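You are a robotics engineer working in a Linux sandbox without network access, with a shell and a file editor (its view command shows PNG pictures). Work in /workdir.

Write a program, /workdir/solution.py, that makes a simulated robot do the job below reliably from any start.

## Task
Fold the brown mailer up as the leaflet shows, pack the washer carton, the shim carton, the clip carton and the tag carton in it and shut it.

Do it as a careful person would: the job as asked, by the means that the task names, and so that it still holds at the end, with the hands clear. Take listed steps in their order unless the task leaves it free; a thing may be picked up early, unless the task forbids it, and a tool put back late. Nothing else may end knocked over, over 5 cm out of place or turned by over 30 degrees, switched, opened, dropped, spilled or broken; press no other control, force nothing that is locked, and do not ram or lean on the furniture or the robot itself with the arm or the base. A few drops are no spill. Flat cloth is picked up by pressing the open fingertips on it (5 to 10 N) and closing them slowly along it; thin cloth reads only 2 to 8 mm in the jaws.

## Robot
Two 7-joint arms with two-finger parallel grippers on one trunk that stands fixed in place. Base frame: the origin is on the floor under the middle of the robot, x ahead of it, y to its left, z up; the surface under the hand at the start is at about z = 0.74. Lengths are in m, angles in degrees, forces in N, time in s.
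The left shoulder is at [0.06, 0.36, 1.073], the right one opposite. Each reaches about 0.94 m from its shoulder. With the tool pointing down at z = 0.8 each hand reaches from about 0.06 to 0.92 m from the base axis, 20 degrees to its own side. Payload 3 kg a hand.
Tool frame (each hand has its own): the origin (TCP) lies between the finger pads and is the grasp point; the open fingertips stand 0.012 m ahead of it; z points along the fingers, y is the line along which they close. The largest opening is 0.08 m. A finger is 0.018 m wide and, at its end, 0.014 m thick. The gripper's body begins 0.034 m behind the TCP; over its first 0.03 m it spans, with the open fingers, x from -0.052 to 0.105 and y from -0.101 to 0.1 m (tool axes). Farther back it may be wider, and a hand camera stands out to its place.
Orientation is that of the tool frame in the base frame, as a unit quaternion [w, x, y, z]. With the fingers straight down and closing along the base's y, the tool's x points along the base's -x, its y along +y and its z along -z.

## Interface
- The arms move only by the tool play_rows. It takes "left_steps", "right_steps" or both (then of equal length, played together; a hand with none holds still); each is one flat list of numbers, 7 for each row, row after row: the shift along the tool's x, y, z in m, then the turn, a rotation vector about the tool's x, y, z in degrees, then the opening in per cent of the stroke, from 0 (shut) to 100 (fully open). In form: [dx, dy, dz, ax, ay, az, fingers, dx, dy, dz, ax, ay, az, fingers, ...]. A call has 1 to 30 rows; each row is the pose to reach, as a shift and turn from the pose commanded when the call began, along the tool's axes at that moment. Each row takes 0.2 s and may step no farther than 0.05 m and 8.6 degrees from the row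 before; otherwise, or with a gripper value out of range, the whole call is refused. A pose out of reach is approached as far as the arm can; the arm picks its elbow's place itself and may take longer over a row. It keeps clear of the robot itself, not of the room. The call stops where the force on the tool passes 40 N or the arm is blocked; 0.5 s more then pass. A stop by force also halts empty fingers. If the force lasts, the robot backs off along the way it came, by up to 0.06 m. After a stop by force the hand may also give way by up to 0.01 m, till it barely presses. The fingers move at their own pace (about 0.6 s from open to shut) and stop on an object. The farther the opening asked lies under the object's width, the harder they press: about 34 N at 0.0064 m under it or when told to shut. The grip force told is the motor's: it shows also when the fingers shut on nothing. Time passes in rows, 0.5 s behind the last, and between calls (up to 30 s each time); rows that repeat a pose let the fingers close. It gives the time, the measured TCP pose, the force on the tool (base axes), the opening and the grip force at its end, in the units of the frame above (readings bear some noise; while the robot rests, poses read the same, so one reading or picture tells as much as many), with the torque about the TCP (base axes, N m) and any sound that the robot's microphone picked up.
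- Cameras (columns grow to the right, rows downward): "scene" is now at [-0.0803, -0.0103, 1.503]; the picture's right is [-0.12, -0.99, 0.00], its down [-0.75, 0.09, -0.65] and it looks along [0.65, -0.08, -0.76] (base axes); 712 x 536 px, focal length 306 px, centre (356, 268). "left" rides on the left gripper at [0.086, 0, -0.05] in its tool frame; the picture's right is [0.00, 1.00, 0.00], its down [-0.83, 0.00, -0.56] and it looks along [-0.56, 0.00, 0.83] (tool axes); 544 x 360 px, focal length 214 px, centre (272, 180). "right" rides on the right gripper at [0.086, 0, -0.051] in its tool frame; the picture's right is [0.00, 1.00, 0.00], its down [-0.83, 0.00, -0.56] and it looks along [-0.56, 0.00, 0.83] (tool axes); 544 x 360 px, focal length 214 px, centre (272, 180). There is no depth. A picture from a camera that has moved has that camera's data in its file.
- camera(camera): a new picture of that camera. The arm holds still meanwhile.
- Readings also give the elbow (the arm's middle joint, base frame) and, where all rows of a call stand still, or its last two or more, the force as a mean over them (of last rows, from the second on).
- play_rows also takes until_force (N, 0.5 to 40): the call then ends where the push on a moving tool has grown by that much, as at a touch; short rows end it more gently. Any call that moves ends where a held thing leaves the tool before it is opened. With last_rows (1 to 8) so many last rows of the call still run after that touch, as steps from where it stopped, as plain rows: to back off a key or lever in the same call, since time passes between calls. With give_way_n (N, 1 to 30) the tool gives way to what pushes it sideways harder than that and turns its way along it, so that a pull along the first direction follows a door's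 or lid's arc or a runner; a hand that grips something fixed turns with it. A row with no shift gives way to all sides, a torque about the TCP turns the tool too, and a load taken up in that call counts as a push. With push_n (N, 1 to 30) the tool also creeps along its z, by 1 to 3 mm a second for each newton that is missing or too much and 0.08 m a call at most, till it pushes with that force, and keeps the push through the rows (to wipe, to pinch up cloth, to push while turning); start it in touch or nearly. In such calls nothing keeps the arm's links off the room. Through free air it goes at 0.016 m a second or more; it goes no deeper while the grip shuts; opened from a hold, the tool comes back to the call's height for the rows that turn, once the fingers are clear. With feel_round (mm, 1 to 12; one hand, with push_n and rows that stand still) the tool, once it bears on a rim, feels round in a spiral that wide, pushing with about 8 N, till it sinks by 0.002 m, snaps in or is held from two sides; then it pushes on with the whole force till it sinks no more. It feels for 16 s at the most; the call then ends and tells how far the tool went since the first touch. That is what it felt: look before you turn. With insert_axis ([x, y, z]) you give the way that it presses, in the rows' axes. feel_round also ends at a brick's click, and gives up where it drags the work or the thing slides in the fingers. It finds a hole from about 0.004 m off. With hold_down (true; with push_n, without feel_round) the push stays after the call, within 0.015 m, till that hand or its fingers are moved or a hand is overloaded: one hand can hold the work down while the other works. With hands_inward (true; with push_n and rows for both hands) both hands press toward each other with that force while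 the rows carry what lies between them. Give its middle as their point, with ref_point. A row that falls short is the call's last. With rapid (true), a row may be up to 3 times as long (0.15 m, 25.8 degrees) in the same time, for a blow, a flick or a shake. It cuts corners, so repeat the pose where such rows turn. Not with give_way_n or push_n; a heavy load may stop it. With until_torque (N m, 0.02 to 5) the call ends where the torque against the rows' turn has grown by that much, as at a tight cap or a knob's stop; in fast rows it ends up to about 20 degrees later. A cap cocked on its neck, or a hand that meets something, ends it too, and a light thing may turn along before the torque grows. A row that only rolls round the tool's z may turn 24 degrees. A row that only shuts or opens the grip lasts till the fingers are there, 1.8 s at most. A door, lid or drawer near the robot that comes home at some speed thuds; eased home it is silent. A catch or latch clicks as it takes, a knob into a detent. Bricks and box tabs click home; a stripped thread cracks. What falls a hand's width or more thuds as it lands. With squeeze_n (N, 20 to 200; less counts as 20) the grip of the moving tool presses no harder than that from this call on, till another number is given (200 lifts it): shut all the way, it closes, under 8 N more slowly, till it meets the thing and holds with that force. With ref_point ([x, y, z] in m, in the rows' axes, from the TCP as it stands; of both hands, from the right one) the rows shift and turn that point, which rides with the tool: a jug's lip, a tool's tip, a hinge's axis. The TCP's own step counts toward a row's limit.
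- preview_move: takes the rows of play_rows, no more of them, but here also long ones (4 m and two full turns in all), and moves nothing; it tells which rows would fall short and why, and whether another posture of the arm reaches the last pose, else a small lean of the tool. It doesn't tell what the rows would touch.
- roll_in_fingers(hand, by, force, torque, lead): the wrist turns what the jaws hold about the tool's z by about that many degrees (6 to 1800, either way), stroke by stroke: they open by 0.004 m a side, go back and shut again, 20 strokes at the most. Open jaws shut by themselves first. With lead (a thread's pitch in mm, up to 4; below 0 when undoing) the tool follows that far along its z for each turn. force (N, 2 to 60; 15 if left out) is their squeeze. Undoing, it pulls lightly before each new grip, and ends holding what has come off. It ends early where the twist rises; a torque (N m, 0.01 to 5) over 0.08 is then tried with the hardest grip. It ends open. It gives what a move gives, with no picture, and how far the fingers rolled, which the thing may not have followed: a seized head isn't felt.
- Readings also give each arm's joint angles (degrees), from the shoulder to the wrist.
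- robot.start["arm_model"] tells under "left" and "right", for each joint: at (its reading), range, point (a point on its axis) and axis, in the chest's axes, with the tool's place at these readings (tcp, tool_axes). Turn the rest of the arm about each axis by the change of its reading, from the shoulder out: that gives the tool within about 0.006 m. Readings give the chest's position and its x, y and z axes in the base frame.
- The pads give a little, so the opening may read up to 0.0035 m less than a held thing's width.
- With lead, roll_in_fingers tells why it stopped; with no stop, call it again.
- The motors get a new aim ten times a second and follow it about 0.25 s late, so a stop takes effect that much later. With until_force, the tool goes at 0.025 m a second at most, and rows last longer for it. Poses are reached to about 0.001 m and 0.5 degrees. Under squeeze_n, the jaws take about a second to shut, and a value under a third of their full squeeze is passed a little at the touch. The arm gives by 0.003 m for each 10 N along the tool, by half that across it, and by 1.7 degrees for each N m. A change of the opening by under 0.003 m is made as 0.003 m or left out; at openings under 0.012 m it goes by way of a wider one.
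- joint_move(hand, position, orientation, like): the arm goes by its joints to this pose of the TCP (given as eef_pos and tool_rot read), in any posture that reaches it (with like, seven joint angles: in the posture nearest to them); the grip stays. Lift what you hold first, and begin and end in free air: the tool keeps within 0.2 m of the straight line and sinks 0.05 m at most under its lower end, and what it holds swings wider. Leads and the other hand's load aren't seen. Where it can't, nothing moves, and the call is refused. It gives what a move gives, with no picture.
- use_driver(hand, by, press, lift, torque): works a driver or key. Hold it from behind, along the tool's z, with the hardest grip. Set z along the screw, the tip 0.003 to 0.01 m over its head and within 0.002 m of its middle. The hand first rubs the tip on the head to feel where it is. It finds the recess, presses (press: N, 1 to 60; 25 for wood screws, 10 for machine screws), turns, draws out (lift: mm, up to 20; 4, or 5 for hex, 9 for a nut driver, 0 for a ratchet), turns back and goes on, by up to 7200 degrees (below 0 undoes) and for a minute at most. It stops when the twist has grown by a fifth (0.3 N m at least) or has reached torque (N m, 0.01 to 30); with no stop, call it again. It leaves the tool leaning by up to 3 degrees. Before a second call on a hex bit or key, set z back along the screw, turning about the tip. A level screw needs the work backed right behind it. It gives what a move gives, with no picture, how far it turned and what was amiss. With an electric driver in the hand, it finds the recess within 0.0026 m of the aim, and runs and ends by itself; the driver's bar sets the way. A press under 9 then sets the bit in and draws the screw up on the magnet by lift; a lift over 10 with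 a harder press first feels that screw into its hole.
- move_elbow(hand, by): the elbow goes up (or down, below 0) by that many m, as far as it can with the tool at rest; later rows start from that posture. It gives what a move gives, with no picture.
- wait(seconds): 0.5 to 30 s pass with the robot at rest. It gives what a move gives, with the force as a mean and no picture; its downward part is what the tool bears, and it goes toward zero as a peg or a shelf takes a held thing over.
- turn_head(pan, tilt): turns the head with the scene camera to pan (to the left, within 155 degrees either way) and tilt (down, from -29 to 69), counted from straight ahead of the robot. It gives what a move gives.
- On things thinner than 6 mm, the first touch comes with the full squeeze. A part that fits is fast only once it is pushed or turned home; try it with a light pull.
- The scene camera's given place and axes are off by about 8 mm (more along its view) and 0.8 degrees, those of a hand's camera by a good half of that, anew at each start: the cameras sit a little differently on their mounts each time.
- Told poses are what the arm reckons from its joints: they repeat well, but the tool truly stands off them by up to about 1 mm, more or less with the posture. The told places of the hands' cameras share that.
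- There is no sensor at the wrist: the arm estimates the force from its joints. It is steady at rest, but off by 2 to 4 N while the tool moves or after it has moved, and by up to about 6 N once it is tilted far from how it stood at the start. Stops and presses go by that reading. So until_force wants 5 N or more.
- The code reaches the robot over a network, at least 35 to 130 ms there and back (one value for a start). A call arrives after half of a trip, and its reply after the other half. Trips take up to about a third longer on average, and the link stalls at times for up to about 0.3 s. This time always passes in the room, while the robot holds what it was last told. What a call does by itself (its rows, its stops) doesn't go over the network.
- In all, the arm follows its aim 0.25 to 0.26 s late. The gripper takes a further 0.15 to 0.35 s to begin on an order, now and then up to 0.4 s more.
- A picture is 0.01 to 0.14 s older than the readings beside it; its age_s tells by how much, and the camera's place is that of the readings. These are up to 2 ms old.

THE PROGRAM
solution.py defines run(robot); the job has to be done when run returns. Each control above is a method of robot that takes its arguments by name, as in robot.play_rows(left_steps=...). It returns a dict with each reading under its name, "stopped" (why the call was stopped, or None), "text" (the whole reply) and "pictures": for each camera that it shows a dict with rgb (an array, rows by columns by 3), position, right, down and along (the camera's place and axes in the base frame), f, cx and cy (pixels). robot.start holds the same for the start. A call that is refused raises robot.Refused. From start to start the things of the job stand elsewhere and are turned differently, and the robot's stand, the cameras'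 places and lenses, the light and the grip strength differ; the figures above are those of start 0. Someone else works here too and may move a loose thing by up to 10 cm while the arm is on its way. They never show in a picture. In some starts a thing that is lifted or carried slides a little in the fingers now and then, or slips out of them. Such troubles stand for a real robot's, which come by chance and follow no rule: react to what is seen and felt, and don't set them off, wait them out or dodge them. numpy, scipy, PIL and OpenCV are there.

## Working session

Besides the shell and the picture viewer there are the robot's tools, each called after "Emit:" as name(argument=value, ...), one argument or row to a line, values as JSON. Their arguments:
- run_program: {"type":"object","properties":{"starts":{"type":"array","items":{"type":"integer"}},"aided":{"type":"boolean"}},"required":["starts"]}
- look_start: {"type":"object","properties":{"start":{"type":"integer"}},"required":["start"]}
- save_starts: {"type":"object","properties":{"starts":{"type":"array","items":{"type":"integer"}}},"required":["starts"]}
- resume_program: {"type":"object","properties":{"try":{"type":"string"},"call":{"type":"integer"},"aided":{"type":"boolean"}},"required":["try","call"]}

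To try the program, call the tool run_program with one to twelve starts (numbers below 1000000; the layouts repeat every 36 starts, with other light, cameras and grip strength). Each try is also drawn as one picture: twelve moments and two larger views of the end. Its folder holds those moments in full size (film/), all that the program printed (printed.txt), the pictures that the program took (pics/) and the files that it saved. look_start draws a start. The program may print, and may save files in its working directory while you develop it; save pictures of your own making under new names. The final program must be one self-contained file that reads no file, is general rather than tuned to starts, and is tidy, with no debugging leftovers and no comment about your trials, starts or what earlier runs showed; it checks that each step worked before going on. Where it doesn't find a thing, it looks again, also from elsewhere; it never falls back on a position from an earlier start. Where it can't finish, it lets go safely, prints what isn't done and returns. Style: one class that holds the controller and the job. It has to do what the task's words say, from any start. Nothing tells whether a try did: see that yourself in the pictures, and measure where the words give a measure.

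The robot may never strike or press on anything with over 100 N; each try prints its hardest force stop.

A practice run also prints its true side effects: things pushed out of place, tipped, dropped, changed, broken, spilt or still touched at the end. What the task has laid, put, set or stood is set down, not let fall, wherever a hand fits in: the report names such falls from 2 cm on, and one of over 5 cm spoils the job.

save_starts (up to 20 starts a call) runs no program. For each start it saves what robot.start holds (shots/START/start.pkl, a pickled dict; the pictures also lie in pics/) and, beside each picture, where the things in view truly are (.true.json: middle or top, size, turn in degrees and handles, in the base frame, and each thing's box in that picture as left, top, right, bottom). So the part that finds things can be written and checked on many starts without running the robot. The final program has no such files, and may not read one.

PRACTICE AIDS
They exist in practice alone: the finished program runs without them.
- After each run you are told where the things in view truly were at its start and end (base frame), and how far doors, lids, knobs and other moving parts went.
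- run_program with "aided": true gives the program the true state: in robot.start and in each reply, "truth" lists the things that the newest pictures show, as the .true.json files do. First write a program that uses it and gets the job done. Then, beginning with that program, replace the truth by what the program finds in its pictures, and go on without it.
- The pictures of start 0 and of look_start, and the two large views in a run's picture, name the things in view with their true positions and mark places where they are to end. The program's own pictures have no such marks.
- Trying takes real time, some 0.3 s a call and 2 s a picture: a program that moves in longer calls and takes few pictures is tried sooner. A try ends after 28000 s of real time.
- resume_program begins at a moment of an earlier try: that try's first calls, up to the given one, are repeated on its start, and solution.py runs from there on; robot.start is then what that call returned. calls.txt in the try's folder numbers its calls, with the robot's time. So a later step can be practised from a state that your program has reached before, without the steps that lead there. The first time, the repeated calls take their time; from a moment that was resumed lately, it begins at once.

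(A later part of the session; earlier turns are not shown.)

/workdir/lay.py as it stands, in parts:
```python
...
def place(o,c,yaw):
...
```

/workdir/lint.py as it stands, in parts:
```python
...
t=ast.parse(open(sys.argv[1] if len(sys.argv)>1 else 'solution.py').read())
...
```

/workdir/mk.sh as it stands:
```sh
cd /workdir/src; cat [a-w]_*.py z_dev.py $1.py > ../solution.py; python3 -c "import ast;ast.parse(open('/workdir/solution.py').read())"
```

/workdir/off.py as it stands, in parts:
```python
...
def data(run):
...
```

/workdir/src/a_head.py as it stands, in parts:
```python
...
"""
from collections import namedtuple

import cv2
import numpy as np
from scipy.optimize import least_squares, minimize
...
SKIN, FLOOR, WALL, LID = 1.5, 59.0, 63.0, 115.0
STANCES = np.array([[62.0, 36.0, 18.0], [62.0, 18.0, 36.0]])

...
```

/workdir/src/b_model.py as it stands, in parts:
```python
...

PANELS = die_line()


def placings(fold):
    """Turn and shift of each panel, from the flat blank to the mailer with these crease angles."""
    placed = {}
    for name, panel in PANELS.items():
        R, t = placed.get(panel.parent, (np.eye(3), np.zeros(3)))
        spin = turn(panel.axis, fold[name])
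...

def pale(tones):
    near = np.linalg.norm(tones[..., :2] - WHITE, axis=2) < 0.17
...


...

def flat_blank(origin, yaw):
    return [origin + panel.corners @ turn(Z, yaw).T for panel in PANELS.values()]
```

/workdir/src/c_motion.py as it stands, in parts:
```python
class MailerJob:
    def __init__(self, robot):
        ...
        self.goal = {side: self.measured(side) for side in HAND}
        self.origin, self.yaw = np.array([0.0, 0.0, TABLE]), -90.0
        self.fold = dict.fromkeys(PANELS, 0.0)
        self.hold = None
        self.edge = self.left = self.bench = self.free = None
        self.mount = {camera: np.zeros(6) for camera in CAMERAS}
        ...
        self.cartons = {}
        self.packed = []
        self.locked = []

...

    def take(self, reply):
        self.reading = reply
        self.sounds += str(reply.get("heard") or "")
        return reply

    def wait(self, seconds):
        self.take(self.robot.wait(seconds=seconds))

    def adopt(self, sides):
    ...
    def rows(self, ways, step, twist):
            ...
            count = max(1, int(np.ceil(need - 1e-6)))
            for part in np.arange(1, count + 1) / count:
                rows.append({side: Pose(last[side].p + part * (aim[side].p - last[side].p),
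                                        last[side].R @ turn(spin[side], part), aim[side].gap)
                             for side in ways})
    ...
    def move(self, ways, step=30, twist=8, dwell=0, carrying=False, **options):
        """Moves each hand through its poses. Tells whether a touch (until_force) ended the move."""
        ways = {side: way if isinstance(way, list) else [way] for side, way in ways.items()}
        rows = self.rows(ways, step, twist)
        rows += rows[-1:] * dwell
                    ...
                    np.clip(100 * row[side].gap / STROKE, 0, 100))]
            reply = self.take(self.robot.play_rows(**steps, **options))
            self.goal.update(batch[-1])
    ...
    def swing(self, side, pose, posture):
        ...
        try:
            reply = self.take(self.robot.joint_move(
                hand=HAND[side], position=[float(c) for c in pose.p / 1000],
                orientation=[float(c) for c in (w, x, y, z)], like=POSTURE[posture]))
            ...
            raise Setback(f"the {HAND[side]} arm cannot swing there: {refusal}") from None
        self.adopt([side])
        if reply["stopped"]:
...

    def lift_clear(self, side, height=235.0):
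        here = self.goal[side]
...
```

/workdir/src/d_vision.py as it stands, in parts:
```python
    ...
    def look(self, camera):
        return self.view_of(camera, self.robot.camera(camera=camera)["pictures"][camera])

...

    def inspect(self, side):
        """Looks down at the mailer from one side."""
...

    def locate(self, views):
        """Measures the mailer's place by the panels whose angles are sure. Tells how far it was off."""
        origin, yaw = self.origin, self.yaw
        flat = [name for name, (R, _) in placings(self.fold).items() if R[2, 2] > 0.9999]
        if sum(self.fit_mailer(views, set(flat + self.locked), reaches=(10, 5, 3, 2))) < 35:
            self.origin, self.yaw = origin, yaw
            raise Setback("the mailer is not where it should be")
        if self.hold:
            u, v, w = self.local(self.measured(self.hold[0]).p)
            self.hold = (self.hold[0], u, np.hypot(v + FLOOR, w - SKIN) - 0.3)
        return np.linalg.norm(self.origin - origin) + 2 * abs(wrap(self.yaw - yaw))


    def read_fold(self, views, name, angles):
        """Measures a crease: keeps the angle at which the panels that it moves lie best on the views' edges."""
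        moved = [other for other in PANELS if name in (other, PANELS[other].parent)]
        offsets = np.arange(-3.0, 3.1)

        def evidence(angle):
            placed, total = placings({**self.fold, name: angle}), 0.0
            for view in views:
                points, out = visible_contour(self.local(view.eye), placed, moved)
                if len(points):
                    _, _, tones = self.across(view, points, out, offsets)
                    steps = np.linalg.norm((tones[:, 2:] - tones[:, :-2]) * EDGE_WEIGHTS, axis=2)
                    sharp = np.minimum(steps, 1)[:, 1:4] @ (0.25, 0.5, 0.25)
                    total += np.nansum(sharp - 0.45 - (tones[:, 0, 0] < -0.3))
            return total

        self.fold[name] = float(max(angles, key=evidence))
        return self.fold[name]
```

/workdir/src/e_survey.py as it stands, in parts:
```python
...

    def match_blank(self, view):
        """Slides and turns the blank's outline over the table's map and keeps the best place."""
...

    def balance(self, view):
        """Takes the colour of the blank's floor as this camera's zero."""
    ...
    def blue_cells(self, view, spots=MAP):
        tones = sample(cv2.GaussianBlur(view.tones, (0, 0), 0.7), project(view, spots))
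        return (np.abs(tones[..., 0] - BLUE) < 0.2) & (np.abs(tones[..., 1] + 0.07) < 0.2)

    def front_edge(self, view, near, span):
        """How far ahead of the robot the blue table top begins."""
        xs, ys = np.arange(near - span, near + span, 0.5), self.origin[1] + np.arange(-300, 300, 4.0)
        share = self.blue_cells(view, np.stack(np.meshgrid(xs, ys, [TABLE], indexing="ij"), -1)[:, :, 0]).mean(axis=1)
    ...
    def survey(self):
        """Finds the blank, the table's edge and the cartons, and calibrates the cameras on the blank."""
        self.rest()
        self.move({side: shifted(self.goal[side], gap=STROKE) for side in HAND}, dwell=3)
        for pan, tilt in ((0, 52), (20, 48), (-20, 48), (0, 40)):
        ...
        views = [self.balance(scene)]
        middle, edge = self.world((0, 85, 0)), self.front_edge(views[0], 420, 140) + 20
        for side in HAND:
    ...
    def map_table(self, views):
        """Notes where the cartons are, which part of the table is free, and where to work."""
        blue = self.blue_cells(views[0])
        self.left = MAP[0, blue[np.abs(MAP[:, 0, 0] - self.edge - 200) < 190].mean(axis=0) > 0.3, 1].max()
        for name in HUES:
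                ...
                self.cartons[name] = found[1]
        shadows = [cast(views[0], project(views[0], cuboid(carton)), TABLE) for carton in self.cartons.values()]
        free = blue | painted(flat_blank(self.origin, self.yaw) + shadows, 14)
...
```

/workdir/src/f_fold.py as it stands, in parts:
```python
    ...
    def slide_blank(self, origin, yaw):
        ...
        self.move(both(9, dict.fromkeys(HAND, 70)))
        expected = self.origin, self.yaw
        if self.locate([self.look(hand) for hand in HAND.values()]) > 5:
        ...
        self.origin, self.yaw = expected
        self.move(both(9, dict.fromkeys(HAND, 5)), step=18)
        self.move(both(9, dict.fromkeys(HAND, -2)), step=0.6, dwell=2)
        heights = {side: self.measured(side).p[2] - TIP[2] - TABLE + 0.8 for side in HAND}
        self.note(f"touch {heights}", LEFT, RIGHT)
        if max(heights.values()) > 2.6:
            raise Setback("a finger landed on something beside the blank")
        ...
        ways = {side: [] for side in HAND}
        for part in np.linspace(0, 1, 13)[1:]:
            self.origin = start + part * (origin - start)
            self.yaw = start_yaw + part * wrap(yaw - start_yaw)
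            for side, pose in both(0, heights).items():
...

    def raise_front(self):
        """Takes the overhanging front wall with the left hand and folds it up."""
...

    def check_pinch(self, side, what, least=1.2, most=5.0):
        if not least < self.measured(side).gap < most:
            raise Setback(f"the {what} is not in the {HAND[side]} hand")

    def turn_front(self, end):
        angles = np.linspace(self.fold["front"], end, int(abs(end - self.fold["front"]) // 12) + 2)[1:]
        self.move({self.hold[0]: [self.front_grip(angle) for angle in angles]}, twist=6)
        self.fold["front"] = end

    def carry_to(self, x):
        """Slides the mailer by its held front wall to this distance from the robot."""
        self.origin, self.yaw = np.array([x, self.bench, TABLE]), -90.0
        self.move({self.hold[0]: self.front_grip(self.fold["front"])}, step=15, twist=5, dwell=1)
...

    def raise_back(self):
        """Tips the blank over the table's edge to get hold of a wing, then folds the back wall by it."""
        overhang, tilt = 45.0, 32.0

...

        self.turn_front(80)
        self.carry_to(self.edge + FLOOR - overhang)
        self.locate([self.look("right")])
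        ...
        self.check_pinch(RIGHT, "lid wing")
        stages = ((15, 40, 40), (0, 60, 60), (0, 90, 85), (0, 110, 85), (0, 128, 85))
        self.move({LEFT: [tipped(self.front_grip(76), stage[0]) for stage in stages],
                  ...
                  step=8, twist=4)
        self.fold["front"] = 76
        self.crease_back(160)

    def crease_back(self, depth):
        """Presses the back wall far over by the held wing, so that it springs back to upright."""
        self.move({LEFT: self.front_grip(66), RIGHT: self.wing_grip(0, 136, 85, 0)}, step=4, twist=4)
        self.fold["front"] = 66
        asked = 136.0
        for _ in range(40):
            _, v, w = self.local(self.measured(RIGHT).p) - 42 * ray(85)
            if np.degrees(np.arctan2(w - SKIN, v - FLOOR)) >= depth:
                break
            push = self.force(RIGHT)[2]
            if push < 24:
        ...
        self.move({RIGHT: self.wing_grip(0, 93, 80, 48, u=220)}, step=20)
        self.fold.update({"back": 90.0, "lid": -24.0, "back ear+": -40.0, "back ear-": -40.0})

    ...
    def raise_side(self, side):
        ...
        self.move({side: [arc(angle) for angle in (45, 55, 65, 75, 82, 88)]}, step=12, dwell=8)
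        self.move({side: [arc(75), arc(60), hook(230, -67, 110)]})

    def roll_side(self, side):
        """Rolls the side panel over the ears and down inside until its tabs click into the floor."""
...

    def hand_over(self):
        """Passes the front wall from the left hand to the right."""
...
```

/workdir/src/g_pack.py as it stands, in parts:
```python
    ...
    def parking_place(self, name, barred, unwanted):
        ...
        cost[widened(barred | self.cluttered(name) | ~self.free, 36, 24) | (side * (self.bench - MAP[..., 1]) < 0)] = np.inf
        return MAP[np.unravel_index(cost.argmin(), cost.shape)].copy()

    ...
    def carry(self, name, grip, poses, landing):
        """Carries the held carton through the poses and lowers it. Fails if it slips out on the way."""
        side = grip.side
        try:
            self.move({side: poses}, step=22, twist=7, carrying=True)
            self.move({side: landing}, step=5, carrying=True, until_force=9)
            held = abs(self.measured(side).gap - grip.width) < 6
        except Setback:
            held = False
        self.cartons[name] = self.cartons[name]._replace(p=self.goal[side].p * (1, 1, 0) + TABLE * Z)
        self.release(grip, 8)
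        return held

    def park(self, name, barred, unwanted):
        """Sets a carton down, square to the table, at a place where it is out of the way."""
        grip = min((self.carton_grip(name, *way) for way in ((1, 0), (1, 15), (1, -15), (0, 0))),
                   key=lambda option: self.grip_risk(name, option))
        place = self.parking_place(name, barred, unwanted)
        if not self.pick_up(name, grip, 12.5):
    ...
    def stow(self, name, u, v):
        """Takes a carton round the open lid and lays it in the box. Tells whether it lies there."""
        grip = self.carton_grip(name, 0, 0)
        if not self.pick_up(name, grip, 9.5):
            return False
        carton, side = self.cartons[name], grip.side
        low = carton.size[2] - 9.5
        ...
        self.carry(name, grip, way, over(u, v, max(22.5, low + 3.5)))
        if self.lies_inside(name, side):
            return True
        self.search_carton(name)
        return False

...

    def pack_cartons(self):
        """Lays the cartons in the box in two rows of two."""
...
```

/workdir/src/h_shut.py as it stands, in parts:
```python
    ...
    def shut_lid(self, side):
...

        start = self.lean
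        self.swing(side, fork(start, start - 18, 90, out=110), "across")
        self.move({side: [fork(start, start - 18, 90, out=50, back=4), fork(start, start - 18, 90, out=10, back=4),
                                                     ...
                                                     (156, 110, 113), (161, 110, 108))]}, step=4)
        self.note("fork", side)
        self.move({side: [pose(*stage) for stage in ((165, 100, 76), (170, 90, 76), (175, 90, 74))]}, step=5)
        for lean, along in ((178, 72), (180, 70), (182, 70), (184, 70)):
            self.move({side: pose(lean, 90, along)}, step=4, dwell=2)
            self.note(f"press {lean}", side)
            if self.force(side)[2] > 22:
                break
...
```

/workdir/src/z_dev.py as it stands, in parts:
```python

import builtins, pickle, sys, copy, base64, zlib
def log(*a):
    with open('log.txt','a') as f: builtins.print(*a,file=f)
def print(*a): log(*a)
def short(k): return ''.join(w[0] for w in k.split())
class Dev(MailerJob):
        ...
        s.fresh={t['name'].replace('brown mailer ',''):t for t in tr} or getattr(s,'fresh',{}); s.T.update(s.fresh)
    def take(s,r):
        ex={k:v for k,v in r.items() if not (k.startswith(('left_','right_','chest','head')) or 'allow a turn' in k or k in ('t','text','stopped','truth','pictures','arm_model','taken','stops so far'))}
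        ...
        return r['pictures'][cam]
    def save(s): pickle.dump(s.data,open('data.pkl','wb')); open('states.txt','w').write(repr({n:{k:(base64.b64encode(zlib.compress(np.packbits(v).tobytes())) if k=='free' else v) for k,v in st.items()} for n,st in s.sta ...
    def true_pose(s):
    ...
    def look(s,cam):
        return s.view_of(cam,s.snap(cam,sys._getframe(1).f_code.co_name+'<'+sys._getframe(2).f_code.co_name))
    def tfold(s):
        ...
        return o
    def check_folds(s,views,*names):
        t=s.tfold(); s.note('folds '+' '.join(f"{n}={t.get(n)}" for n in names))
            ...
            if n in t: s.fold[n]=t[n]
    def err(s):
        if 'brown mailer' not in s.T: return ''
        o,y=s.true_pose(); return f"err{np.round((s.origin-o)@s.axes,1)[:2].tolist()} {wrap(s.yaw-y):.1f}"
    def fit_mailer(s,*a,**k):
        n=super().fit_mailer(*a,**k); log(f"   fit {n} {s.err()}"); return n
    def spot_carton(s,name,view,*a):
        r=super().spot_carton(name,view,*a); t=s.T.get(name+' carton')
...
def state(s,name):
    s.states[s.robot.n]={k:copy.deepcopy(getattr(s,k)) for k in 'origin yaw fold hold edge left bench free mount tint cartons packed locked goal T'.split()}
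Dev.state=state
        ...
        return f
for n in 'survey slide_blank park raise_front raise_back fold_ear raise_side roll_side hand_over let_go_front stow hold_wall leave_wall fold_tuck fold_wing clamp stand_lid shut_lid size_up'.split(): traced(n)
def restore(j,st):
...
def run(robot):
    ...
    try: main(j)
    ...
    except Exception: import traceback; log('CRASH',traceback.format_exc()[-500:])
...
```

```bash
cd /workdir && cp -r src src_054 && python3 - <<'E'
def sub(f,old,new,cnt=1):
    s=open('src/'+f).read(); assert s.count(old)>=1,(f,old); open('src/'+f,'w').write(s.replace(old,new) if cnt==0 else s.replace(old,new,cnt))
def cut(f,a,b,new):
    s=open('src/'+f).read(); i=s.index(a); k=s.index(b,i) if b else len(s); open('src/'+f,'w').write(s[:i]+new+s[k:])
# ---- model
cut('b_model.py','def flat_blank(',None,'''def outlines(fold, origin, yaw):
    """The corners of every panel, for a mailer at this place."""
    return [origin + (PANELS[name].corners @ R.T + t) @ turn(Z, yaw).T for name, (R, t) in placings(fold).items()]


def shadow(view, points):
    """The spots of the table that these points hide in a view."""
    return cast(view, project(view, points), TABLE)

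''')
sub('b_model.py','PANELS = die_line()\n','''PANELS = die_line()
FLAT = dict.fromkeys(PANELS, 0.0)


def lineage(name):
    """A panel and those that it hangs on, down to the floor."""
    return [name, *lineage(PANELS[name].parent)] if name else []
''')
# ---- motion
sub('c_motion.py','self.origin, self.yaw = np.array([0.0, 0.0, TABLE]), -90.0\n        self.fold = dict.fromkeys(PANELS, 0.0)','self.origin, self.yaw = np.array([600.0, 0.0, TABLE]), -90.0\n        self.fold = dict(FLAT)')
sub('c_motion.py','        self.packed = []\n','')
sub('c_motion.py','''    def take(self, reply):
        self.reading = reply
        self.sounds += str(reply.get("heard") or "")
        return reply

    def wait(self, seconds):
        self.take(self.robot.wait(seconds=seconds))
''','''    def call(self, control, **arguments):
        try:
            self.reading = getattr(self.robot, control)(**arguments)
        except self.robot.Refused as refusal:
            raise Setback(f"{control} was refused: {refusal}") from None
        self.sounds += str(self.reading.get("heard") or "")
        return self.reading

    def wait(self, seconds):
        self.call("wait", seconds=seconds)
''')
sub('c_motion.py','self.take(self.robot.play_rows(**steps, **options))','self.call("play_rows", **steps, **options)')
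cut('c_motion.py','        try:\n            reply = self.take(self.robot.joint_move(','        self.adopt([side])','''        reply = self.call("joint_move", hand=HAND[side], position=[float(c) for c in pose.p / 1000],
                          orientation=[float(c) for c in (w, x, y, z)], like=POSTURE[posture])
''')
sub('c_motion.py','for part in np.arange(1, count + 1) / count:','for share in np.arange(1, count + 1) / count:')
sub('c_motion.py','last[side].p + part *','last[side].p + share *'); sub('c_motion.py','turn(spin[side], part)','turn(spin[side], share)')
sub('c_motion.py','''    def lift_clear(''','''    def check_pinch(self, side, what, least=1.2, most=5.0):
        if not least < self.measured(side).gap < most:
            raise Setback(f"the {what} is not in the {HAND[side]} hand")

    def withdraw(self, side):
        """Lets go of whatever a hand is at and draws it out backward."""
        if self.goal[side].p[2] < TABLE + 270:
            self.jaws(side, min(STROKE, max(self.measured(side).gap + 8, 20)), squeeze_n=200)
            with suppress(Setback):
                self.move({side: shifted(self.goal[side], self.goal[side].R @ (-80 * Z))}, step=12)

    def lift_clear(''')
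sub('a_head.py','from collections import namedtuple\n','from collections import namedtuple\nfrom contextlib import suppress\nfrom itertools import product\n')
# ---- vision
cut('d_vision.py','    def inspect(self, side):',None,'''    def locate(self, views):
        """Measures the mailer's place by the panels whose angles are sure. Tells how far it was off."""
        origin, yaw = self.origin, self.yaw
        sure = {name for name, (R, _) in placings(self.fold).items() if R[2, 2] > 0.9999 or name in self.locked}
        agreeing = sum(self.fit_mailer(views, sure, reaches=(10, 5, 3, 2)))
        inside = np.concatenate([self.across(view, *silhouette(self.local(view.eye), self.fold, sure),
                                             np.array([-4.0]))[2][:, 0] for view in views])
        self.bare = np.sum(blue(inside)), agreeing
        if agreeing < 35 or np.sum(blue(inside)) > agreeing / 5:
            self.origin, self.yaw = origin, yaw
            raise Setback("the mailer is not where it should be")
        if self.hold:
            self.check_pinch(self.hold[0], "front wall")
            u, v, w = self.local(self.measured(self.hold[0]).p)
            self.hold = (self.hold[0], u, np.hypot(v + FLOOR, w - SKIN) - 0.3)
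        return np.linalg.norm(self.origin - origin) + 2 * abs(wrap(self.yaw - yaw))

    def confirm_place(self, views, within):
        """Checks by a coarser look that the mailer still lies where it was measured."""
        measured = self.origin, self.yaw
        if self.locate(views) > within:
            raise Setback("the mailer has been moved")
        self.origin, self.yaw = measured

    def inspect(self, side):
        """Looks down at the mailer from one side."""
        self.lift_clear(side, 130)
        self.swing(side, self.flank(side, 225, 30, 170, self.goal[side].gap), "flank")
        return self.look(HAND[side])

    def size_up(self, *sides):
        """Measures the mailer's place from these sides, or else from both and from the head. Gives the views."""
        views = [self.inspect(side) for side in sides or HAND]
        if not sides:
            views.append(self.look("scene"))
        self.locate(views)
        return views

    def edge_evidence(self, views, fold, panels):
        """How well the rims of these panels, creased so, lie on edges in the views with card inside them."""
        placed, total = placings(fold), 0.0
        for view in views:
            points, out = visible_contour(self.local(view.eye), placed, panels)
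            if len(points):
                tones = self.across(view, points, out, np.arange(-3.0, 3.1))[2]
                steps = np.linalg.norm((tones[:, 2:] - tones[:, :-2]) * EDGE_WEIGHTS, axis=2)
                total += np.nansum(np.minimum(steps, 1)[:, 1:4] @ (0.25, 0.5, 0.25) - 0.45 - (tones[:, 0, 0] < -0.3))
        return total

    def read_folds(self, views, choices):
        """Measures creases together, each from a choice of angles. Tells the angle of the first."""
        moved = [name for name in PANELS if choices.keys() & lineage(name)]
        folds = ({**self.fold, **dict(zip(choices, angles))} for angles in product(*choices.values()))
        self.fold = max(folds, key=lambda fold: self.edge_evidence(views, fold, moved))
        return self.fold[next(iter(choices))]
''')
sub('d_vision.py','self.robot.camera(camera=camera)["pictures"][camera]','self.call("camera", camera=camera)["pictures"][camera]')
sub('b_model.py','def pale(tones):','''def blue(tones):
    return (np.abs(tones[..., 0] - BLUE) < 0.2) & (np.abs(tones[..., 1] + 0.07) < 0.2)


def pale(tones):''')
# ---- survey
cut('e_survey.py','    def match_blank(','    def balance(','''    def match_mailer(self, view):
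        """Slides and turns the mailer's outline over the table's map. Tells the best score and its place."""
        warmth, green, _ = sample(view.tones, project(view, MAP)).transpose(2, 0, 1)
        middle = (np.abs(MAP[..., 0] - 620) < 160) & (np.abs(MAP[..., 1]) < 400)
        warmth += BLUE - np.nanpercentile(warmth[middle], 20)
        card = (np.abs(warmth) < 0.25) & (np.abs(green) < 0.3)
        votes = card.astype(np.float32) - (np.abs(warmth - BLUE) < 0.2)
        row, column, half = len(MAP) // 2, len(MAP[0]) // 2, int(330 / CELL)
        matches = []
        for yaw in range(-180, 180, 4):
            shapes = [shadow(view, corners) + MAP[row, column] - self.origin
                      for corners in outlines(self.fold, self.origin, yaw)]
            pattern = 3.0 * painted(shapes) - 2.0 * painted(shapes, 24)
            pattern = pattern[row - half:row + half + 1, column - half:column + half + 1].astype(np.float32)
            scores = cv2.filter2D(votes, -1, pattern, borderType=cv2.BORDER_CONSTANT) / np.abs(pattern).sum()
            matches.append((scores.max(), MAP[np.unravel_index(scores.argmax(), scores.shape)], float(yaw)))
        return max(matches, key=lambda match: match[0])

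    def find_mailer(self):
        """Looks for the mailer all over the table, turning the head if need be. Gives the view."""
        self.rest()
        for pan, tilt in ((0, 52), (20, 48), (-20, 48), (0, 40)):
            self.call("turn_head", pan=pan, tilt=tilt)
            scene = self.look("scene")
            score, origin, yaw = self.match_mailer(scene)
            if score > 0.45:
                self.origin, self.yaw = origin, yaw
                return scene
        raise Setback("the mailer is not to be seen")

''')
cut('e_survey.py','        tones = sample(cv2.GaussianBlur(view.tones','    def front_edge','''        return blue(sample(cv2.GaussianBlur(view.tones, (0, 0), 0.7), project(view, spots)))

''')
cut('e_survey.py','        self.rest()\n        self.move({side: shifted(self.goal[side], gap=STROKE)','        middle, edge =','''        views = [self.balance(self.find_mailer())]
        self.move({side: shifted(self.goal[side], gap=STROKE) for side in HAND}, dwell=3)
''')
sub('e_survey.py','def front_edge(self, view, near, span):','def front_edge(self, view, near, within):')
sub('e_survey.py','np.arange(near - span, near + span, 0.5)','np.arange(near - within, near + within, 0.5)')
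sub('e_survey.py','''        blue = self.blue_cells(views[0])
        self.left = MAP[0, blue[''','''        bare = self.blue_cells(views[0])
        self.left = MAP[0, bare[''')
cut('e_survey.py','        shadows = [','        self.free =','''        shadows = [shadow(views[0], cuboid(carton)) for carton in self.cartons.values()]
        free = bare | painted(outlines(self.fold, self.origin, self.yaw) + shadows, 14)
''')
# ---- fold
cut('f_fold.py','        expected = self.origin, self.yaw','        self.move(both(9, dict.fromkeys(HAND, 5))','        self.confirm_place([self.look(hand) for hand in HAND.values()], 5)\n')
sub('f_fold.py','        self.note(f"touch {heights}", LEFT, RIGHT)\n','')
sub('f_fold.py','''for part in np.linspace(0, 1, 13)[1:]:
            self.origin = start + part * (origin - start)
            self.yaw = start_yaw + part *''','''for share in np.linspace(0, 1, 13)[1:]:
            self.origin = start + share * (origin - start)
            self.yaw = start_yaw + share *''')
cut('f_fold.py','    def raise_front(self):','    def turn_front(','''    def fork_front(self):
        """Takes the front wall, which hangs over the table's edge, with the left hand."""
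        self.rest(LEFT)
        ready = self.front_fork(0, 44, -28, 45, -20)
        self.swing(LEFT, shifted(ready, 130 * Z), "fork")
        self.move({LEFT: ready})
        self.confirm_place([self.look("right")], 5)
        self.move({LEFT: [self.front_fork(0, 48, 4, 45, 6), self.front_fork(0, 48, 22, 45, 4),
                          self.front_fork(3, 24, 23, 45, 3)]}, step=15, twist=5)
        self.move({LEFT: self.front_fork(10, 24, 24, 20, 3)}, step=10)
        hold = (LEFT, -60.0, 49.0)
        self.move({LEFT: [self.front_fork(18, 24, 25, 10, 1), self.front_grip(24, hold=hold)]}, step=5, dwell=4)
        self.check_pinch(LEFT, "front wall")
        self.hold, self.fold["front"] = hold, 24.0
        self.locate([self.look("right")])

    def hold_front(self, side):
        """Has this hand pinch the raised front wall, and the other let go of it."""
        if self.hold and self.hold[0] == side:
            return
        if not self.hold:
            self.read_folds(self.size_up(), {"front": range(20, 100, 2)})
        angle, u = self.fold["front"], self.hold[1] + side * 128 if self.hold else side * 60.0
        self.swing(side, self.front_grip(angle, gap=32, hold=(side, side * 150, 190)), "wall")
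        self.move({side: [self.front_grip(angle, gap=32, hold=(side, u, height)) for height in (110, 54)]}, step=20)
        self.jaws(side, 0)
        self.check_pinch(side, "front wall")
        self.let_go_front()
        self.hold = (side, u, 54.0)

    def let_go_front(self):
        if self.hold:
            (side, u, _), self.hold = self.hold, None
            self.jaws(side, 10)
            self.jaws(side, 28)
            self.move({side: [self.front_grip(self.fold["front"], gap=28, hold=(side, *spot))
                              for spot in ((u, 110), (side * 170, 190))]}, step=25)

''')
cut('f_fold.py','    def hand_over(self):',None,'')
cut('f_fold.py','    def raise_back(self):','        overhang, tilt =','''    def raise_back(self):
        """Tips the flat blank over the table's edge to get hold of a wing, and lifts the back wall by it."""
''')
sub('f_fold.py','''        self.turn_front(80)
        self.carry_to(self.edge + FLOOR - overhang)''','''        self.carry_to(self.edge + FLOOR - overhang)''')
sub('f_fold.py','''        self.fold["front"] = 76
        self.crease_back(160)

    def crease_back(self, depth):''','''        self.fold["front"] = 76

    def take_wing(self):
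        """Gets hold of the wing again where the back wall stands partly raised."""
        back, lid = self.fold["back"], self.fold["back"] + self.fold["lid"]
        self.swing(RIGHT, self.wing_grip(0, back, lid, 64, u=215), "flap")
        self.move({RIGHT: self.wing_grip(0, back, lid, 64)}, step=20)
        self.jaws(RIGHT, 0)
        self.check_pinch(RIGHT, "lid wing")
        self.move({RIGHT: [self.wing_grip(0, angle, min(angle, 85), 0) for angle in np.linspace(back, 128, 6)[1:]]},
                  step=8, twist=4)

    def crease_back(self, depth=160):''')
sub('f_fold.py','''self.fold.update({"back": 90.0, "lid": -24.0, "back ear+": -40.0, "back ear-": -40.0})''','''self.fold.update({"back": 89.0, "lid": -18.0, "back ear+": -35.0, "back ear-": -35.0})''')
cut('f_fold.py','    def roll_side(self, side):',None,'''    def rolling_grip(self, side, u, w, tilt, gap):
        """A hand astride the side wall, given by the tip of its inner finger."""
        c, s = cos_sin(tilt)
        return self.at((side * (u + gap / 2 * c), 0, w - gap / 2 * s), inward(side, tilt), -Y, gap)

    def roll_side(self, side):
        """Pushes the side panel upright and rolls its lining over the ears."""
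        arc = [(112 + 112 * c, 112 * s) for c, s in map(cos_sin, (45, 60, 75, 90))]
        for way, step in ((((235, 150), (235, 110), (215, 75)), 30), (arc, 15),
                          (((92, 108), (72, 98), (57, 84), (49, 70)), 12)):
            self.move({side: [self.rolling_grip(side, u, w, 20, 55) for u, w in way]}, step=step)
        self.fold.update({part(name, side): 90.0 for name in ("side", "rim", "lining")})

    def lock_side(self, side):
        """Folds the lining down and works its tabs into the floor's slots. Tells whether both clicked."""
        def astride(w, gap, tilt=0.0, pivot=46.0):
            return self.at((side * 94.5, 0, w + pivot), inward(side, tilt), -Y, gap, TIP - pivot * Z)

        way = ((49, 70, 20, 55), (55, 52, 10, 46), (62, 38, 3, 39), (64, 24, 0, 37), (74, 24, 0, 27))
        self.move({side: [self.rolling_grip(side, *stage) for stage in way]}, step=6, dwell=2)
        for _ in range(4):
            # Rocking the shut jaws frees tabs that wedge on the floor; the sweep leads them over their slots.
            self.move({side: astride(25, 0)}, step=4, dwell=6)
            for _ in range(3):
                if self.measured(side).gap > 11:
                    self.move({side: [astride(25, 0, 10, 0), astride(25, 0)]}, twist=2)
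            self.move({side: astride(25, 13)}, dwell=3)
            self.move({side: astride(15, 13)}, step=2, dwell=2)
            self.move({side: [astride(15, 13, -10), astride(11, 13, -5)]}, step=1.5, twist=1, dwell=3)
            self.move({side: astride(25, 13)}, step=3, twist=2)
            if self.sounds.count("click") >= 2:
                break
        self.jaws(side, 25)
        self.move({side: [astride(110, 25), shifted(astride(140, 25), self.axes @ (side * 90 * X))]})
        return self.sounds.count("click") >= 2
''')
sub('f_fold.py','''        self.move({side: [arc(75), arc(60), hook(230, -67, 110)]})
''','''        self.move({side: [arc(75), arc(60), hook(230, -67, 110)]})
        self.fold[part("side", side)] = 50.0
''')
# ---- pack
cut('g_pack.py','    def pack_cartons(self):',None,'')
sub('g_pack.py','''        if self.lies_inside(name, side):
            return True
''','''        if self.lies_inside(name, side):
            del self.cartons[name]
            return True
''')
# ---- shut
sub('h_shut.py','        self.note("fork", side)\n',''); sub('h_shut.py','            self.note(f"press {lean}", side)\n','')
cut('h_shut.py','        start = self.lean\n','        self.move({side: [pose(*stage) for stage in ((165','''        start = min(self.lean, 140)
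        slant = min(start - 18, 105)
        self.swing(side, fork(start, slant, 90, out=110), "across")
        self.move({side: [fork(start, slant, 90, out=50, back=4), fork(start, slant, 90, out=10, back=4),
                          fork(start, slant, 95, back=1)]}, step=10)
        self.move({side: [fork(*stage) for stage in ((105, 82, 92), (120, 94, 92), (135, 104, 96))
                          if stage[0] > start + 3]}, step=10)
        self.move({side: [fork(*stage) for stage in ((141, 108, 106), (146, 110, 114), (151, 110, 114),
                                                     (156, 110, 113), (161, 110, 108))]}, step=4)
''')
sub('c_motion.py','''        ways = {side: way if isinstance(way, list) else [way] for side, way in ways.items()}
''','''        ways = {side: [self.goal[side], *(way if isinstance(way, list) else [way])] for side, way in ways.items()}
''') if 0 else None
open('src/i_job.py','w').write('''
    # ------------------------------------------------------------------ the stages of the job
    # Each stage looks first, does what is missing, and tells whether it has been seen to be complete.

    def bring_blank(self):
        """Clears the way and slides the blank to where its front wall hangs over the table's edge."""
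        self.survey()
        target = np.array([self.edge + 90, self.bench, TABLE])
        room = painted([[target + (v, u, 0) for u in (-335, 335) for v in (-150, 180)],
                        [target + (v, u, 0) for u in (-160, 160) for v in (0, 245)],
                        *outlines(FLAT, target, -90)], 6)
        swept = []
        for share in np.linspace(0, 1, 16):
            origin, yaw = self.origin + share * (target - self.origin), self.yaw + share * wrap(-90 - self.yaw)
            swept += outlines(FLAT, origin, yaw)
            swept.append(origin + np.array([(u, v, 0) for u in (-195, 195) for v in (-90, 90)]) @ turn(Z, yaw).T)
        self.clear_away(painted(swept, 8), room)
        self.rest()
        self.slide_blank(target, -90.0)
        self.clear_away(room, room)
        return True

    def front_wall(self):
        """Folds the front wall well past upright and keeps hold of it."""
        if not self.hold and self.read_folds(self.size_up(RIGHT), {"front": (0, *range(15, 100, 3))}) < 25:
            self.fold["front"] = 0.0
            if abs(self.origin[0] - self.edge - 90) > 6 or abs(wrap(self.yaw + 90)) > 3:
                self.bring_blank()
                return False
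            self.fork_front()
        self.hold_front(LEFT)
        self.turn_front(126)
        self.wait(8)
        self.check_pinch(LEFT, "front wall")
        return True

    def back_wall(self):
        self.hold_front(LEFT)
        self.turn_front(80)
        self.carry_to(self.edge + 90)
        back = self.read_folds(self.size_up(RIGHT), {"back": (0, *range(20, 98, 3)), "lid": range(-33, 7, 3)})
        if back > 81:
            return True
        if back < 25:
            self.raise_back()
        else:
            self.take_wing()
        self.crease_back()
        return False

    def ears(self, side):
        self.hold_front(-side)
        self.turn_front(90)
        views = self.size_up(side)
        pending = [end for end, name in ((1, "back ear"), (-1, "front ear"))
                   if self.read_folds(views, {part(name, side): range(-60, 120, 3)}) < 78]
        for end in pending:
            self.fold_ear(side, end)
        self.sounds = ""
        return not pending

    def side_wall(self, side):
        self.hold_front(-side)
        self.turn_front(90)
        views = self.size_up(side) + [self.look("scene")]
        angle = self.read_folds(views, {part("side", side): (0, *range(12, 95, 3))})
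        if angle < 30:
            self.raise_side(side)
            return False
        if angle < 78:
            self.roll_side(side)
        else:
            self.swing(side, self.rolling_grip(side, 49, 130, 20, 55), "down")
        if not self.lock_side(side):
            return False
        self.fold["back"] = 90.0
        self.locked += ["front", "back", part("side", side), part("rim", side)]
        return True

    def free_box(self):
        """Lets go of the erected box and measures it and its lid. Gives the views."""
        self.let_go_front()
        views = self.size_up()
        self.read_folds(views, {"lid": np.arange(-50, 93, 1.5)})
        return views

    def packing(self):
        """Lays the next carton in the box, in two rows of two."""
        box = painted([self.world([(u, v, 0) for u in (-200, 200) for v in (-110, 170)])])
        for _ in range(6):
            name = max(self.cartons, key=lambda name: self.cartons[name].p[1])
            if self.awkward(name):
                self.park(name, box, box)
            elif self.stow(name, *SLOTS[-len(self.cartons)]):
                return True
        return False

    def tuck_flap(self):
        if self.read_folds(self.free_box(), {"tuck": range(-15, 120, 3)}) > 48:
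            return True
        self.hold_wall(LEFT)
        self.fold_tuck(RIGHT)
        self.leave_wall(LEFT)
        return False

    def wings(self):
        views = self.free_box()
        for side in (RIGHT, LEFT):
            if self.read_folds(views, {part("wing", side): range(-15, 125, 3)}) < 84:
                self.hold_wall(-side)
                self.fold_wing(side)
                self.leave_wall(-side)
                return False
        return True

    def closing(self):
        self.free_box()
        if self.fold["lid"] > 70 and self.is_shut():
            return True
        self.clamp(LEFT)
        if self.fold["lid"] < -3:
            self.stand_lid(RIGHT)
            self.read_folds([self.inspect(RIGHT)], {"lid": np.arange(-30, 40, 1.5)})
        self.shut_lid(RIGHT)
        self.move({LEFT: shifted(self.goal[LEFT], self.axes @ (-40, 0, 60))})
        return False

    # ------------------------------------------------------------------ the job

    def recover(self):
        """Gets the hands free after a setback and finds the mailer anew."""
        for side in HAND:
            if not self.hold or side != self.hold[0]:
                self.withdraw(side)
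        if self.hold:
            with suppress(Setback):
                self.turn_front(self.fold["front"])
                self.size_up(-self.hold[0])
                return
            self.let_go_front()
        self.find_mailer()

    def persist(self, stage):
        """Repeats a stage till it is complete. Tells whether it got so far."""
        upset = False
        for _ in range(7):
            try:
                if upset:
                    self.recover()
                upset = False
                if stage():
                    return True
            except Setback as setback:
                print("Setback:", setback)
                upset = True
        return False

    def stages(self):
        return [
            ("bringing the blank to the table's edge", self.bring_blank),
            ("folding up the front wall", self.front_wall),
            ("folding up the back wall", self.back_wall),
            ("folding in the right ears", lambda: self.ears(RIGHT)),
            ("locking the right side wall", lambda: self.side_wall(RIGHT)),
            ("folding in the left ears", lambda: self.ears(LEFT)),
            ("locking the left side wall", lambda: self.side_wall(LEFT)),
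            ("letting go of the box", self.free_box),
            *((f"packing the {nth} carton", self.packing) for nth in ("first", "second", "third", "fourth")),
            ("folding the tuck flap", self.tuck_flap),
            ("folding the lid's wings", self.wings),
            ("shutting the lid", self.closing)]

    def work(self, stages):
        while stages and self.persist(stages[0][1]):
            del stages[0]
        for side in HAND:
            with suppress(Setback):
                if stages:
                    self.withdraw(side)
                self.rest(side)
        print("Not done: " + "; ".join(name for name, _ in stages) if stages else "The mailer is packed and shut.")
''')
sub('a_head.py','STANCES = ','SLOTS = ((-34.5, 12), (-34.5, -30), (34.5, 12), (34.5, -30))\nSTANCES = ')
s=open('src/h_shut.py').read().rstrip('\n')+'''

    def is_shut(self):
        """Whether a close look from the side shows the lid down and the tuck flap inside."""
        self.move({RIGHT: [self.flank(RIGHT, 200, -10, 100, STROKE), self.flank(RIGHT, 150, -10, 45, STROKE)]})
        views = [self.look("right")]
        self.move({RIGHT: self.flank(RIGHT, 225, 30, 170, STROKE)})
        return (self.read_folds(views, {"lid": range(60, 94)}) >= 87
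                and self.read_folds(views, {"tuck": (90, *range(0, 60, 4))}) == 90)
'''
open('src/h_shut.py','w').write(s)
sub('g_pack.py','''        grip = self.carton_grip(name, 0, 0)
        if not self.pick_up(name, grip, 9.5):''','''        grip = self.carton_grip(name, 0, 0)
        self.rest(-grip.side)
        self.confirm_place([self.look("scene")], 8)
        if not self.pick_up(name, grip, 9.5):''')
# ---- dev
cut('z_dev.py','    def take(s,r):','    def save(s)','''    def call(s,c,**a):
        r=super().call(c,**a); s.truth(r)
        ex={k:v for k,v in r.items() if not (k.startswith(('left_','right_','chest','head')) or 'allow a turn' in k or k in ('t','text','stopped','truth','pictures','arm_model','taken','stops so far'))}
        if ex: log('   note #%d %s:'%(s.robot.n,[f.name for f in traceback.extract_stack() if f.name not in('call','move','g','jaws','swing','look','snap')][-1]),str(ex).replace('out of reach, approached as far as the arm can','OOR').replace('; the commanded pose is now the measured one','')[:170])
        return r
    def snap(s,cam,tag=''):
        r=s.call('camera',camera=cam); p=dict(r['pictures'][cam]); rgb=p.pop('rgb')
        s.data.append(dict(cam=cam,tag=tag,pic=p,png=cv2.imencode('.png',rgb)[1],truth=dict(s.T),tfold=s.tfold(),tint=s.tint[cam].copy(),locked=list(s.locked),n=s.robot.n,fresh=list(s.fresh),fold=dict(s.fold),origin=s.origin.copy(),yaw=s.yaw,mount=s.mount[cam].copy()))
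        return r['pictures'][cam]
''')
sub('z_dev.py','import builtins,','import traceback, builtins,')
cut('z_dev.py','    def check_folds(','    def err(s)','''    def read_folds(s,views,ch):
        r=super().read_folds(views,ch); t=s.tfold(); log('   read',*[f"{n}={s.fold[n]:.0f}/{t.get(n,np.nan):.0f}" for n in ch]); return r
    def locate(s,views):
        try: r=super().locate(views); log(f"   locate {r:.1f} bare/agree {s.bare[0]}/{s.bare[1]} {s.err()}"); return r
        except Setback: log(f"   locate FAIL {s.bare} {s.err()}"); raise
    def match_mailer(s,v):
        r=super().match_mailer(v); log('   match %.2f'%r[0]); return r
    def persist(s,stage):
        r=super().persist(stage); s.state(''); log(f'STAGE {s.k} {r} #{s.robot.n}'); s.k+=1; return r
    k=0
''')
cut('z_dev.py','    def fit_mailer(s,','    def spot_carton','')
sub('z_dev.py',"sys._getframe(2).f_code.co_name))","sys._getframe(2).f_code.co_name+'<'+sys._getframe(3).f_code.co_name+'<'+sys._getframe(4).f_code.co_name))")
sub('z_dev.py',"cartons packed locked","cartons sounds locked")
sub('z_dev.py',"'survey slide_blank park raise_front raise_back fold_ear raise_side roll_side hand_over let_go_front stow hold_wall leave_wall fold_tuck fold_wing clamp stand_lid shut_lid size_up'","'survey slide_blank park fork_front raise_back take_wing crease_back fold_ear raise_side lock_side stow fold_tuck fold_wing clamp stand_lid shut_lid recover'")
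sub('z_dev.py',"def print(*a): log(*a)","def print(*a):\n    e=sys.exc_info()[1]; log(*a,*([[f.name for f in traceback.extract_tb(e.__traceback__) if f.name not in('g','<lambda>','persist')]] if e else []))")
s=open('src/z_dev.py').read().replace('import traceback; ',''); open('src/z_dev.py','w').write(s)
open('src/x2.py','w').write('def main(j): j.work(j.stages())\n')
E
sh mk.sh x2; python3 lint.py; grep -n "flat_blank\|self.take\|self.note\|self.rl" src/[a-w]_*.py
```

```text
undefined set()
attrs set()
src/i_job.py:47:            self.take_wing()
```

```bash
cd /workdir && cat > ed.py <<'E'
def sub(f,old,new,cnt=1):
    s=open('src/'+f).read(); assert s.count(old)>=1,(f,old); open('src/'+f,'w').write(s.replace(old,new) if cnt==0 else s.replace(old,new,cnt))
def cut(f,a,b,new):
    s=open('src/'+f).read(); i=s.index(a); k=s.index(b,i) if b else len(s); open('src/'+f,'w').write(s[:i]+new+s[k:])
E
python3 - <<'E'
from ed import *
cut('i_job.py','        if not self.hold and self.read_folds(self.size_up(RIGHT)','            if abs(self.origin[0]','''        if not self.hold and self.fold["front"] < 25:
            self.fold["front"] = 0.0
            self.size_up(RIGHT)
''')
sub('f_fold.py','''        self.move({self.hold[0]: [self.front_grip(angle) for angle in angles]}, twist=6)
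        self.fold["front"] = end
''','''        self.fold["front"] = end
        self.move({self.hold[0]: [self.front_grip(angle) for angle in angles]}, twist=6)
''')
cut('i_job.py','        self.carry_to(self.edge + 90)\n        back =','    def ears(','''        if self.fold["back"] < 25:
            self.raise_back()
        else:
            self.carry_to(self.edge + 90)
            back = self.read_folds(self.size_up(RIGHT), {"back": range(0, 98, 3), "lid": range(-33, 7, 3)})
            if not 25 < back < 80:
                return back >= 80
            self.take_wing()
        self.crease_back()
        return False

''')
sub('f_fold.py','''        stages = ((15, 40, 40)''','''        self.fold["back"] = 60.0
        stages = ((15, 40, 40)''')
cut('i_job.py','        views = self.size_up(side) + [self.look("scene")]','        if angle < 78:','''        if self.fold[part("side", side)] < 30:
            self.raise_side(side)
            self.check_pinch(-side, "front wall")
        angle = self.read_folds([self.inspect(side), self.look("scene")], {part("side", side): range(0, 95, 3)})
        if angle < 30:
            return False
''')
sub('i_job.py','''            ("letting go of the box", self.free_box),
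''','''            ("letting go of the box", self.stand_back),
''')
sub('i_job.py','''    def packing(self):
        """Lays the next carton in the box, in two rows of two."""
''','''    def stand_back(self):
        self.free_box()
        self.rest()
        return True

    def packing(self):
        """Lays the next carton in the box, in two rows of two."""
''')
cut('g_pack.py','''        side = grip.side
        try:''','        self.cartons[name] = self.cartons[name]._replace(p=self.goal','''        side = grip.side

        def held():
            return abs(self.measured(side).gap - grip.width) < 6

        try:
            self.move({side: poses}, step=22, twist=7, carrying=True)
            self.move({side: landing}, step=5, carrying=True, until_force=9)
            arrived = held()
        except Setback as setback:
            print("Setback:", setback)
            arrived = False
            if held():
                lowered = shifted(self.goal[side], (landing.p[2] - self.goal[side].p[2]) * Z)
                self.move({side: lowered}, step=5, until_force=9)
''')
sub('g_pack.py','''        self.release(grip, 8)
        return held
''','''        self.release(grip, 8)
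        return arrived
''')
sub('g_pack.py','''        return MAP[np.unravel_index(cost.argmin(), cost.shape)].copy()''','''        if np.isinf(cost.min()):
            raise Setback(f"there is no room to set the {name} carton aside")
        return MAP[np.unravel_index(cost.argmin(), cost.shape)].copy()''')
E
cat > t14.py <<'E'
from t13 import *
for run in runs:
    for g in groups(run):
        j,V=setup(g); T=g[-1]['tfold']; o=f"bare {j.bare[0]}/{j.bare[1]}"; t0=time.time()
        if not j.locked and j.fold['back ear+']<50:
            j.read_folds(V,{"back": range(0, 98, 3), "lid": range(-33, 7, 3)}); o+=f" back {j.fold['back']}/{T['back']} lid {j.fold['lid']}/{T['lid']}"
        if len(V)==3:
            o0=j.origin.copy(); j.origin=o0+(60,-70,0); sc,org,yaw=j.match_mailer(V[2]); o+=f" match {sc:.2f} {np.round(org-o0)[:2]} {yaw-j.yaw:.0f}"
            for d in ((25,0,0),(0,40,0)):
                j.origin=o0+d
                try: j.locate(V[2:]); o+=f' | ok {np.round(j.origin-o0)[:2]}'
                except Setback: o+=' | fail'
                o+=f" {j.bare[0]}/{j.bare[1]}"
        print(run[4:],g[0]['n'],o,f'{time.time()-t0:.1f}s')
E
python3 t14.py
```

```text
start12 117 bare 0/52 back 90/89.5 lid -18/-16.6 4.0s
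start12 132 bare 0/52 0.0s
start12 161 bare 0/47 0.0s
start12 176 bare 0/74 0.0s
start12 196 bare 0/489 match 0.83 [-2.  4.] 2 | ok [ 2. -1.] 0/213 | fail 71/62 0.7s
start12 267 bare 0/473 match 0.85 [-3.  4.] 2 | ok [ 1. -1.] 0/214 | fail 71/62 0.7s
start12 285 bare 0/108 0.0s
start12 296 bare 0/485 match 0.81 [-5.  7.] 2 | ok [ 2. -1.] 0/218 | fail 71/62 0.7s
start12 314 bare 0/508 match 0.80 [-10.   6.] 6 | ok [ 2. -1.] 0/219 | fail 72/63 0.7s
start12 334 bare 0/125 0.0s
start12 350 bare 0/661 match 0.92 [-2.  6.] 2 | ok [ 2. -1.] 0/256 | fail 80/104 0.7s
start16 107 bare 0/50 back 90/89.8 lid -15/-12.6 3.7s
start16 122 bare 0/53 0.0s
start16 145 bare 0/43 0.0s
start16 160 bare 0/78 0.0s
start16 184 bare 0/449 match 0.84 [-7.  5.] 2 | ok [ 3. -3.] 0/196 | fail 73/61 0.7s
start16 262 bare 0/440 match 0.86 [-3.  5.] 2 | ok [ 3. -3.] 0/197 | fail 73/61 0.7s
start16 280 bare 0/108 0.0s
start16 291 bare 0/467 match 0.84 [-1.  5.] 5 | ok [ 3. -3.] 0/197 | ok [ 3. -3.] 0/197 0.7s
start16 309 bare 0/475 match 0.81 [-1.  1.] 6 | ok [ 3. -3.] 0/190 | ok [ 3. -3.] 0/190 0.7s
start16 328 bare 0/144 0.0s
start16 343 bare 0/613 match 0.89 [-1.  1.] -2 | ok [ 3. -3.] 0/236 | fail 78/95 0.7s
start5 135 bare 0/52 back 90/89.5 lid -18/-16.7 4.0s
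start5 150 bare 0/52 0.0s
start5 173 bare 0/37 0.0s
start5 188 bare 0/70 0.0s
start5 211 bare 0/478 match 0.87 [-7.  7.] 1 | ok [ 2. -0.] 0/193 | fail 73/62 0.7s
start5 277 bare 0/480 match 0.87 [-4.  7.] 1 | ok [ 2. -0.] 0/192 | fail 73/62 0.8s
start5 295 bare 0/121 0.0s
start5 306 bare 0/493 match 0.74 [-5.  5.] 5 | ok [ 2. -0.] 0/191 | fail 73/62 0.8s
start5 324 bare 0/496 match 0.82 [-13.   7.] 5 | ok [ 2. -0.] 0/195 | fail 75/62 0.8s
start5 343 bare 0/127 0.0s
start1 128 bare 0/53 back 90/88.1 lid -21/-18.3 3.9s
start1 143 bare 0/53 0.0s
```

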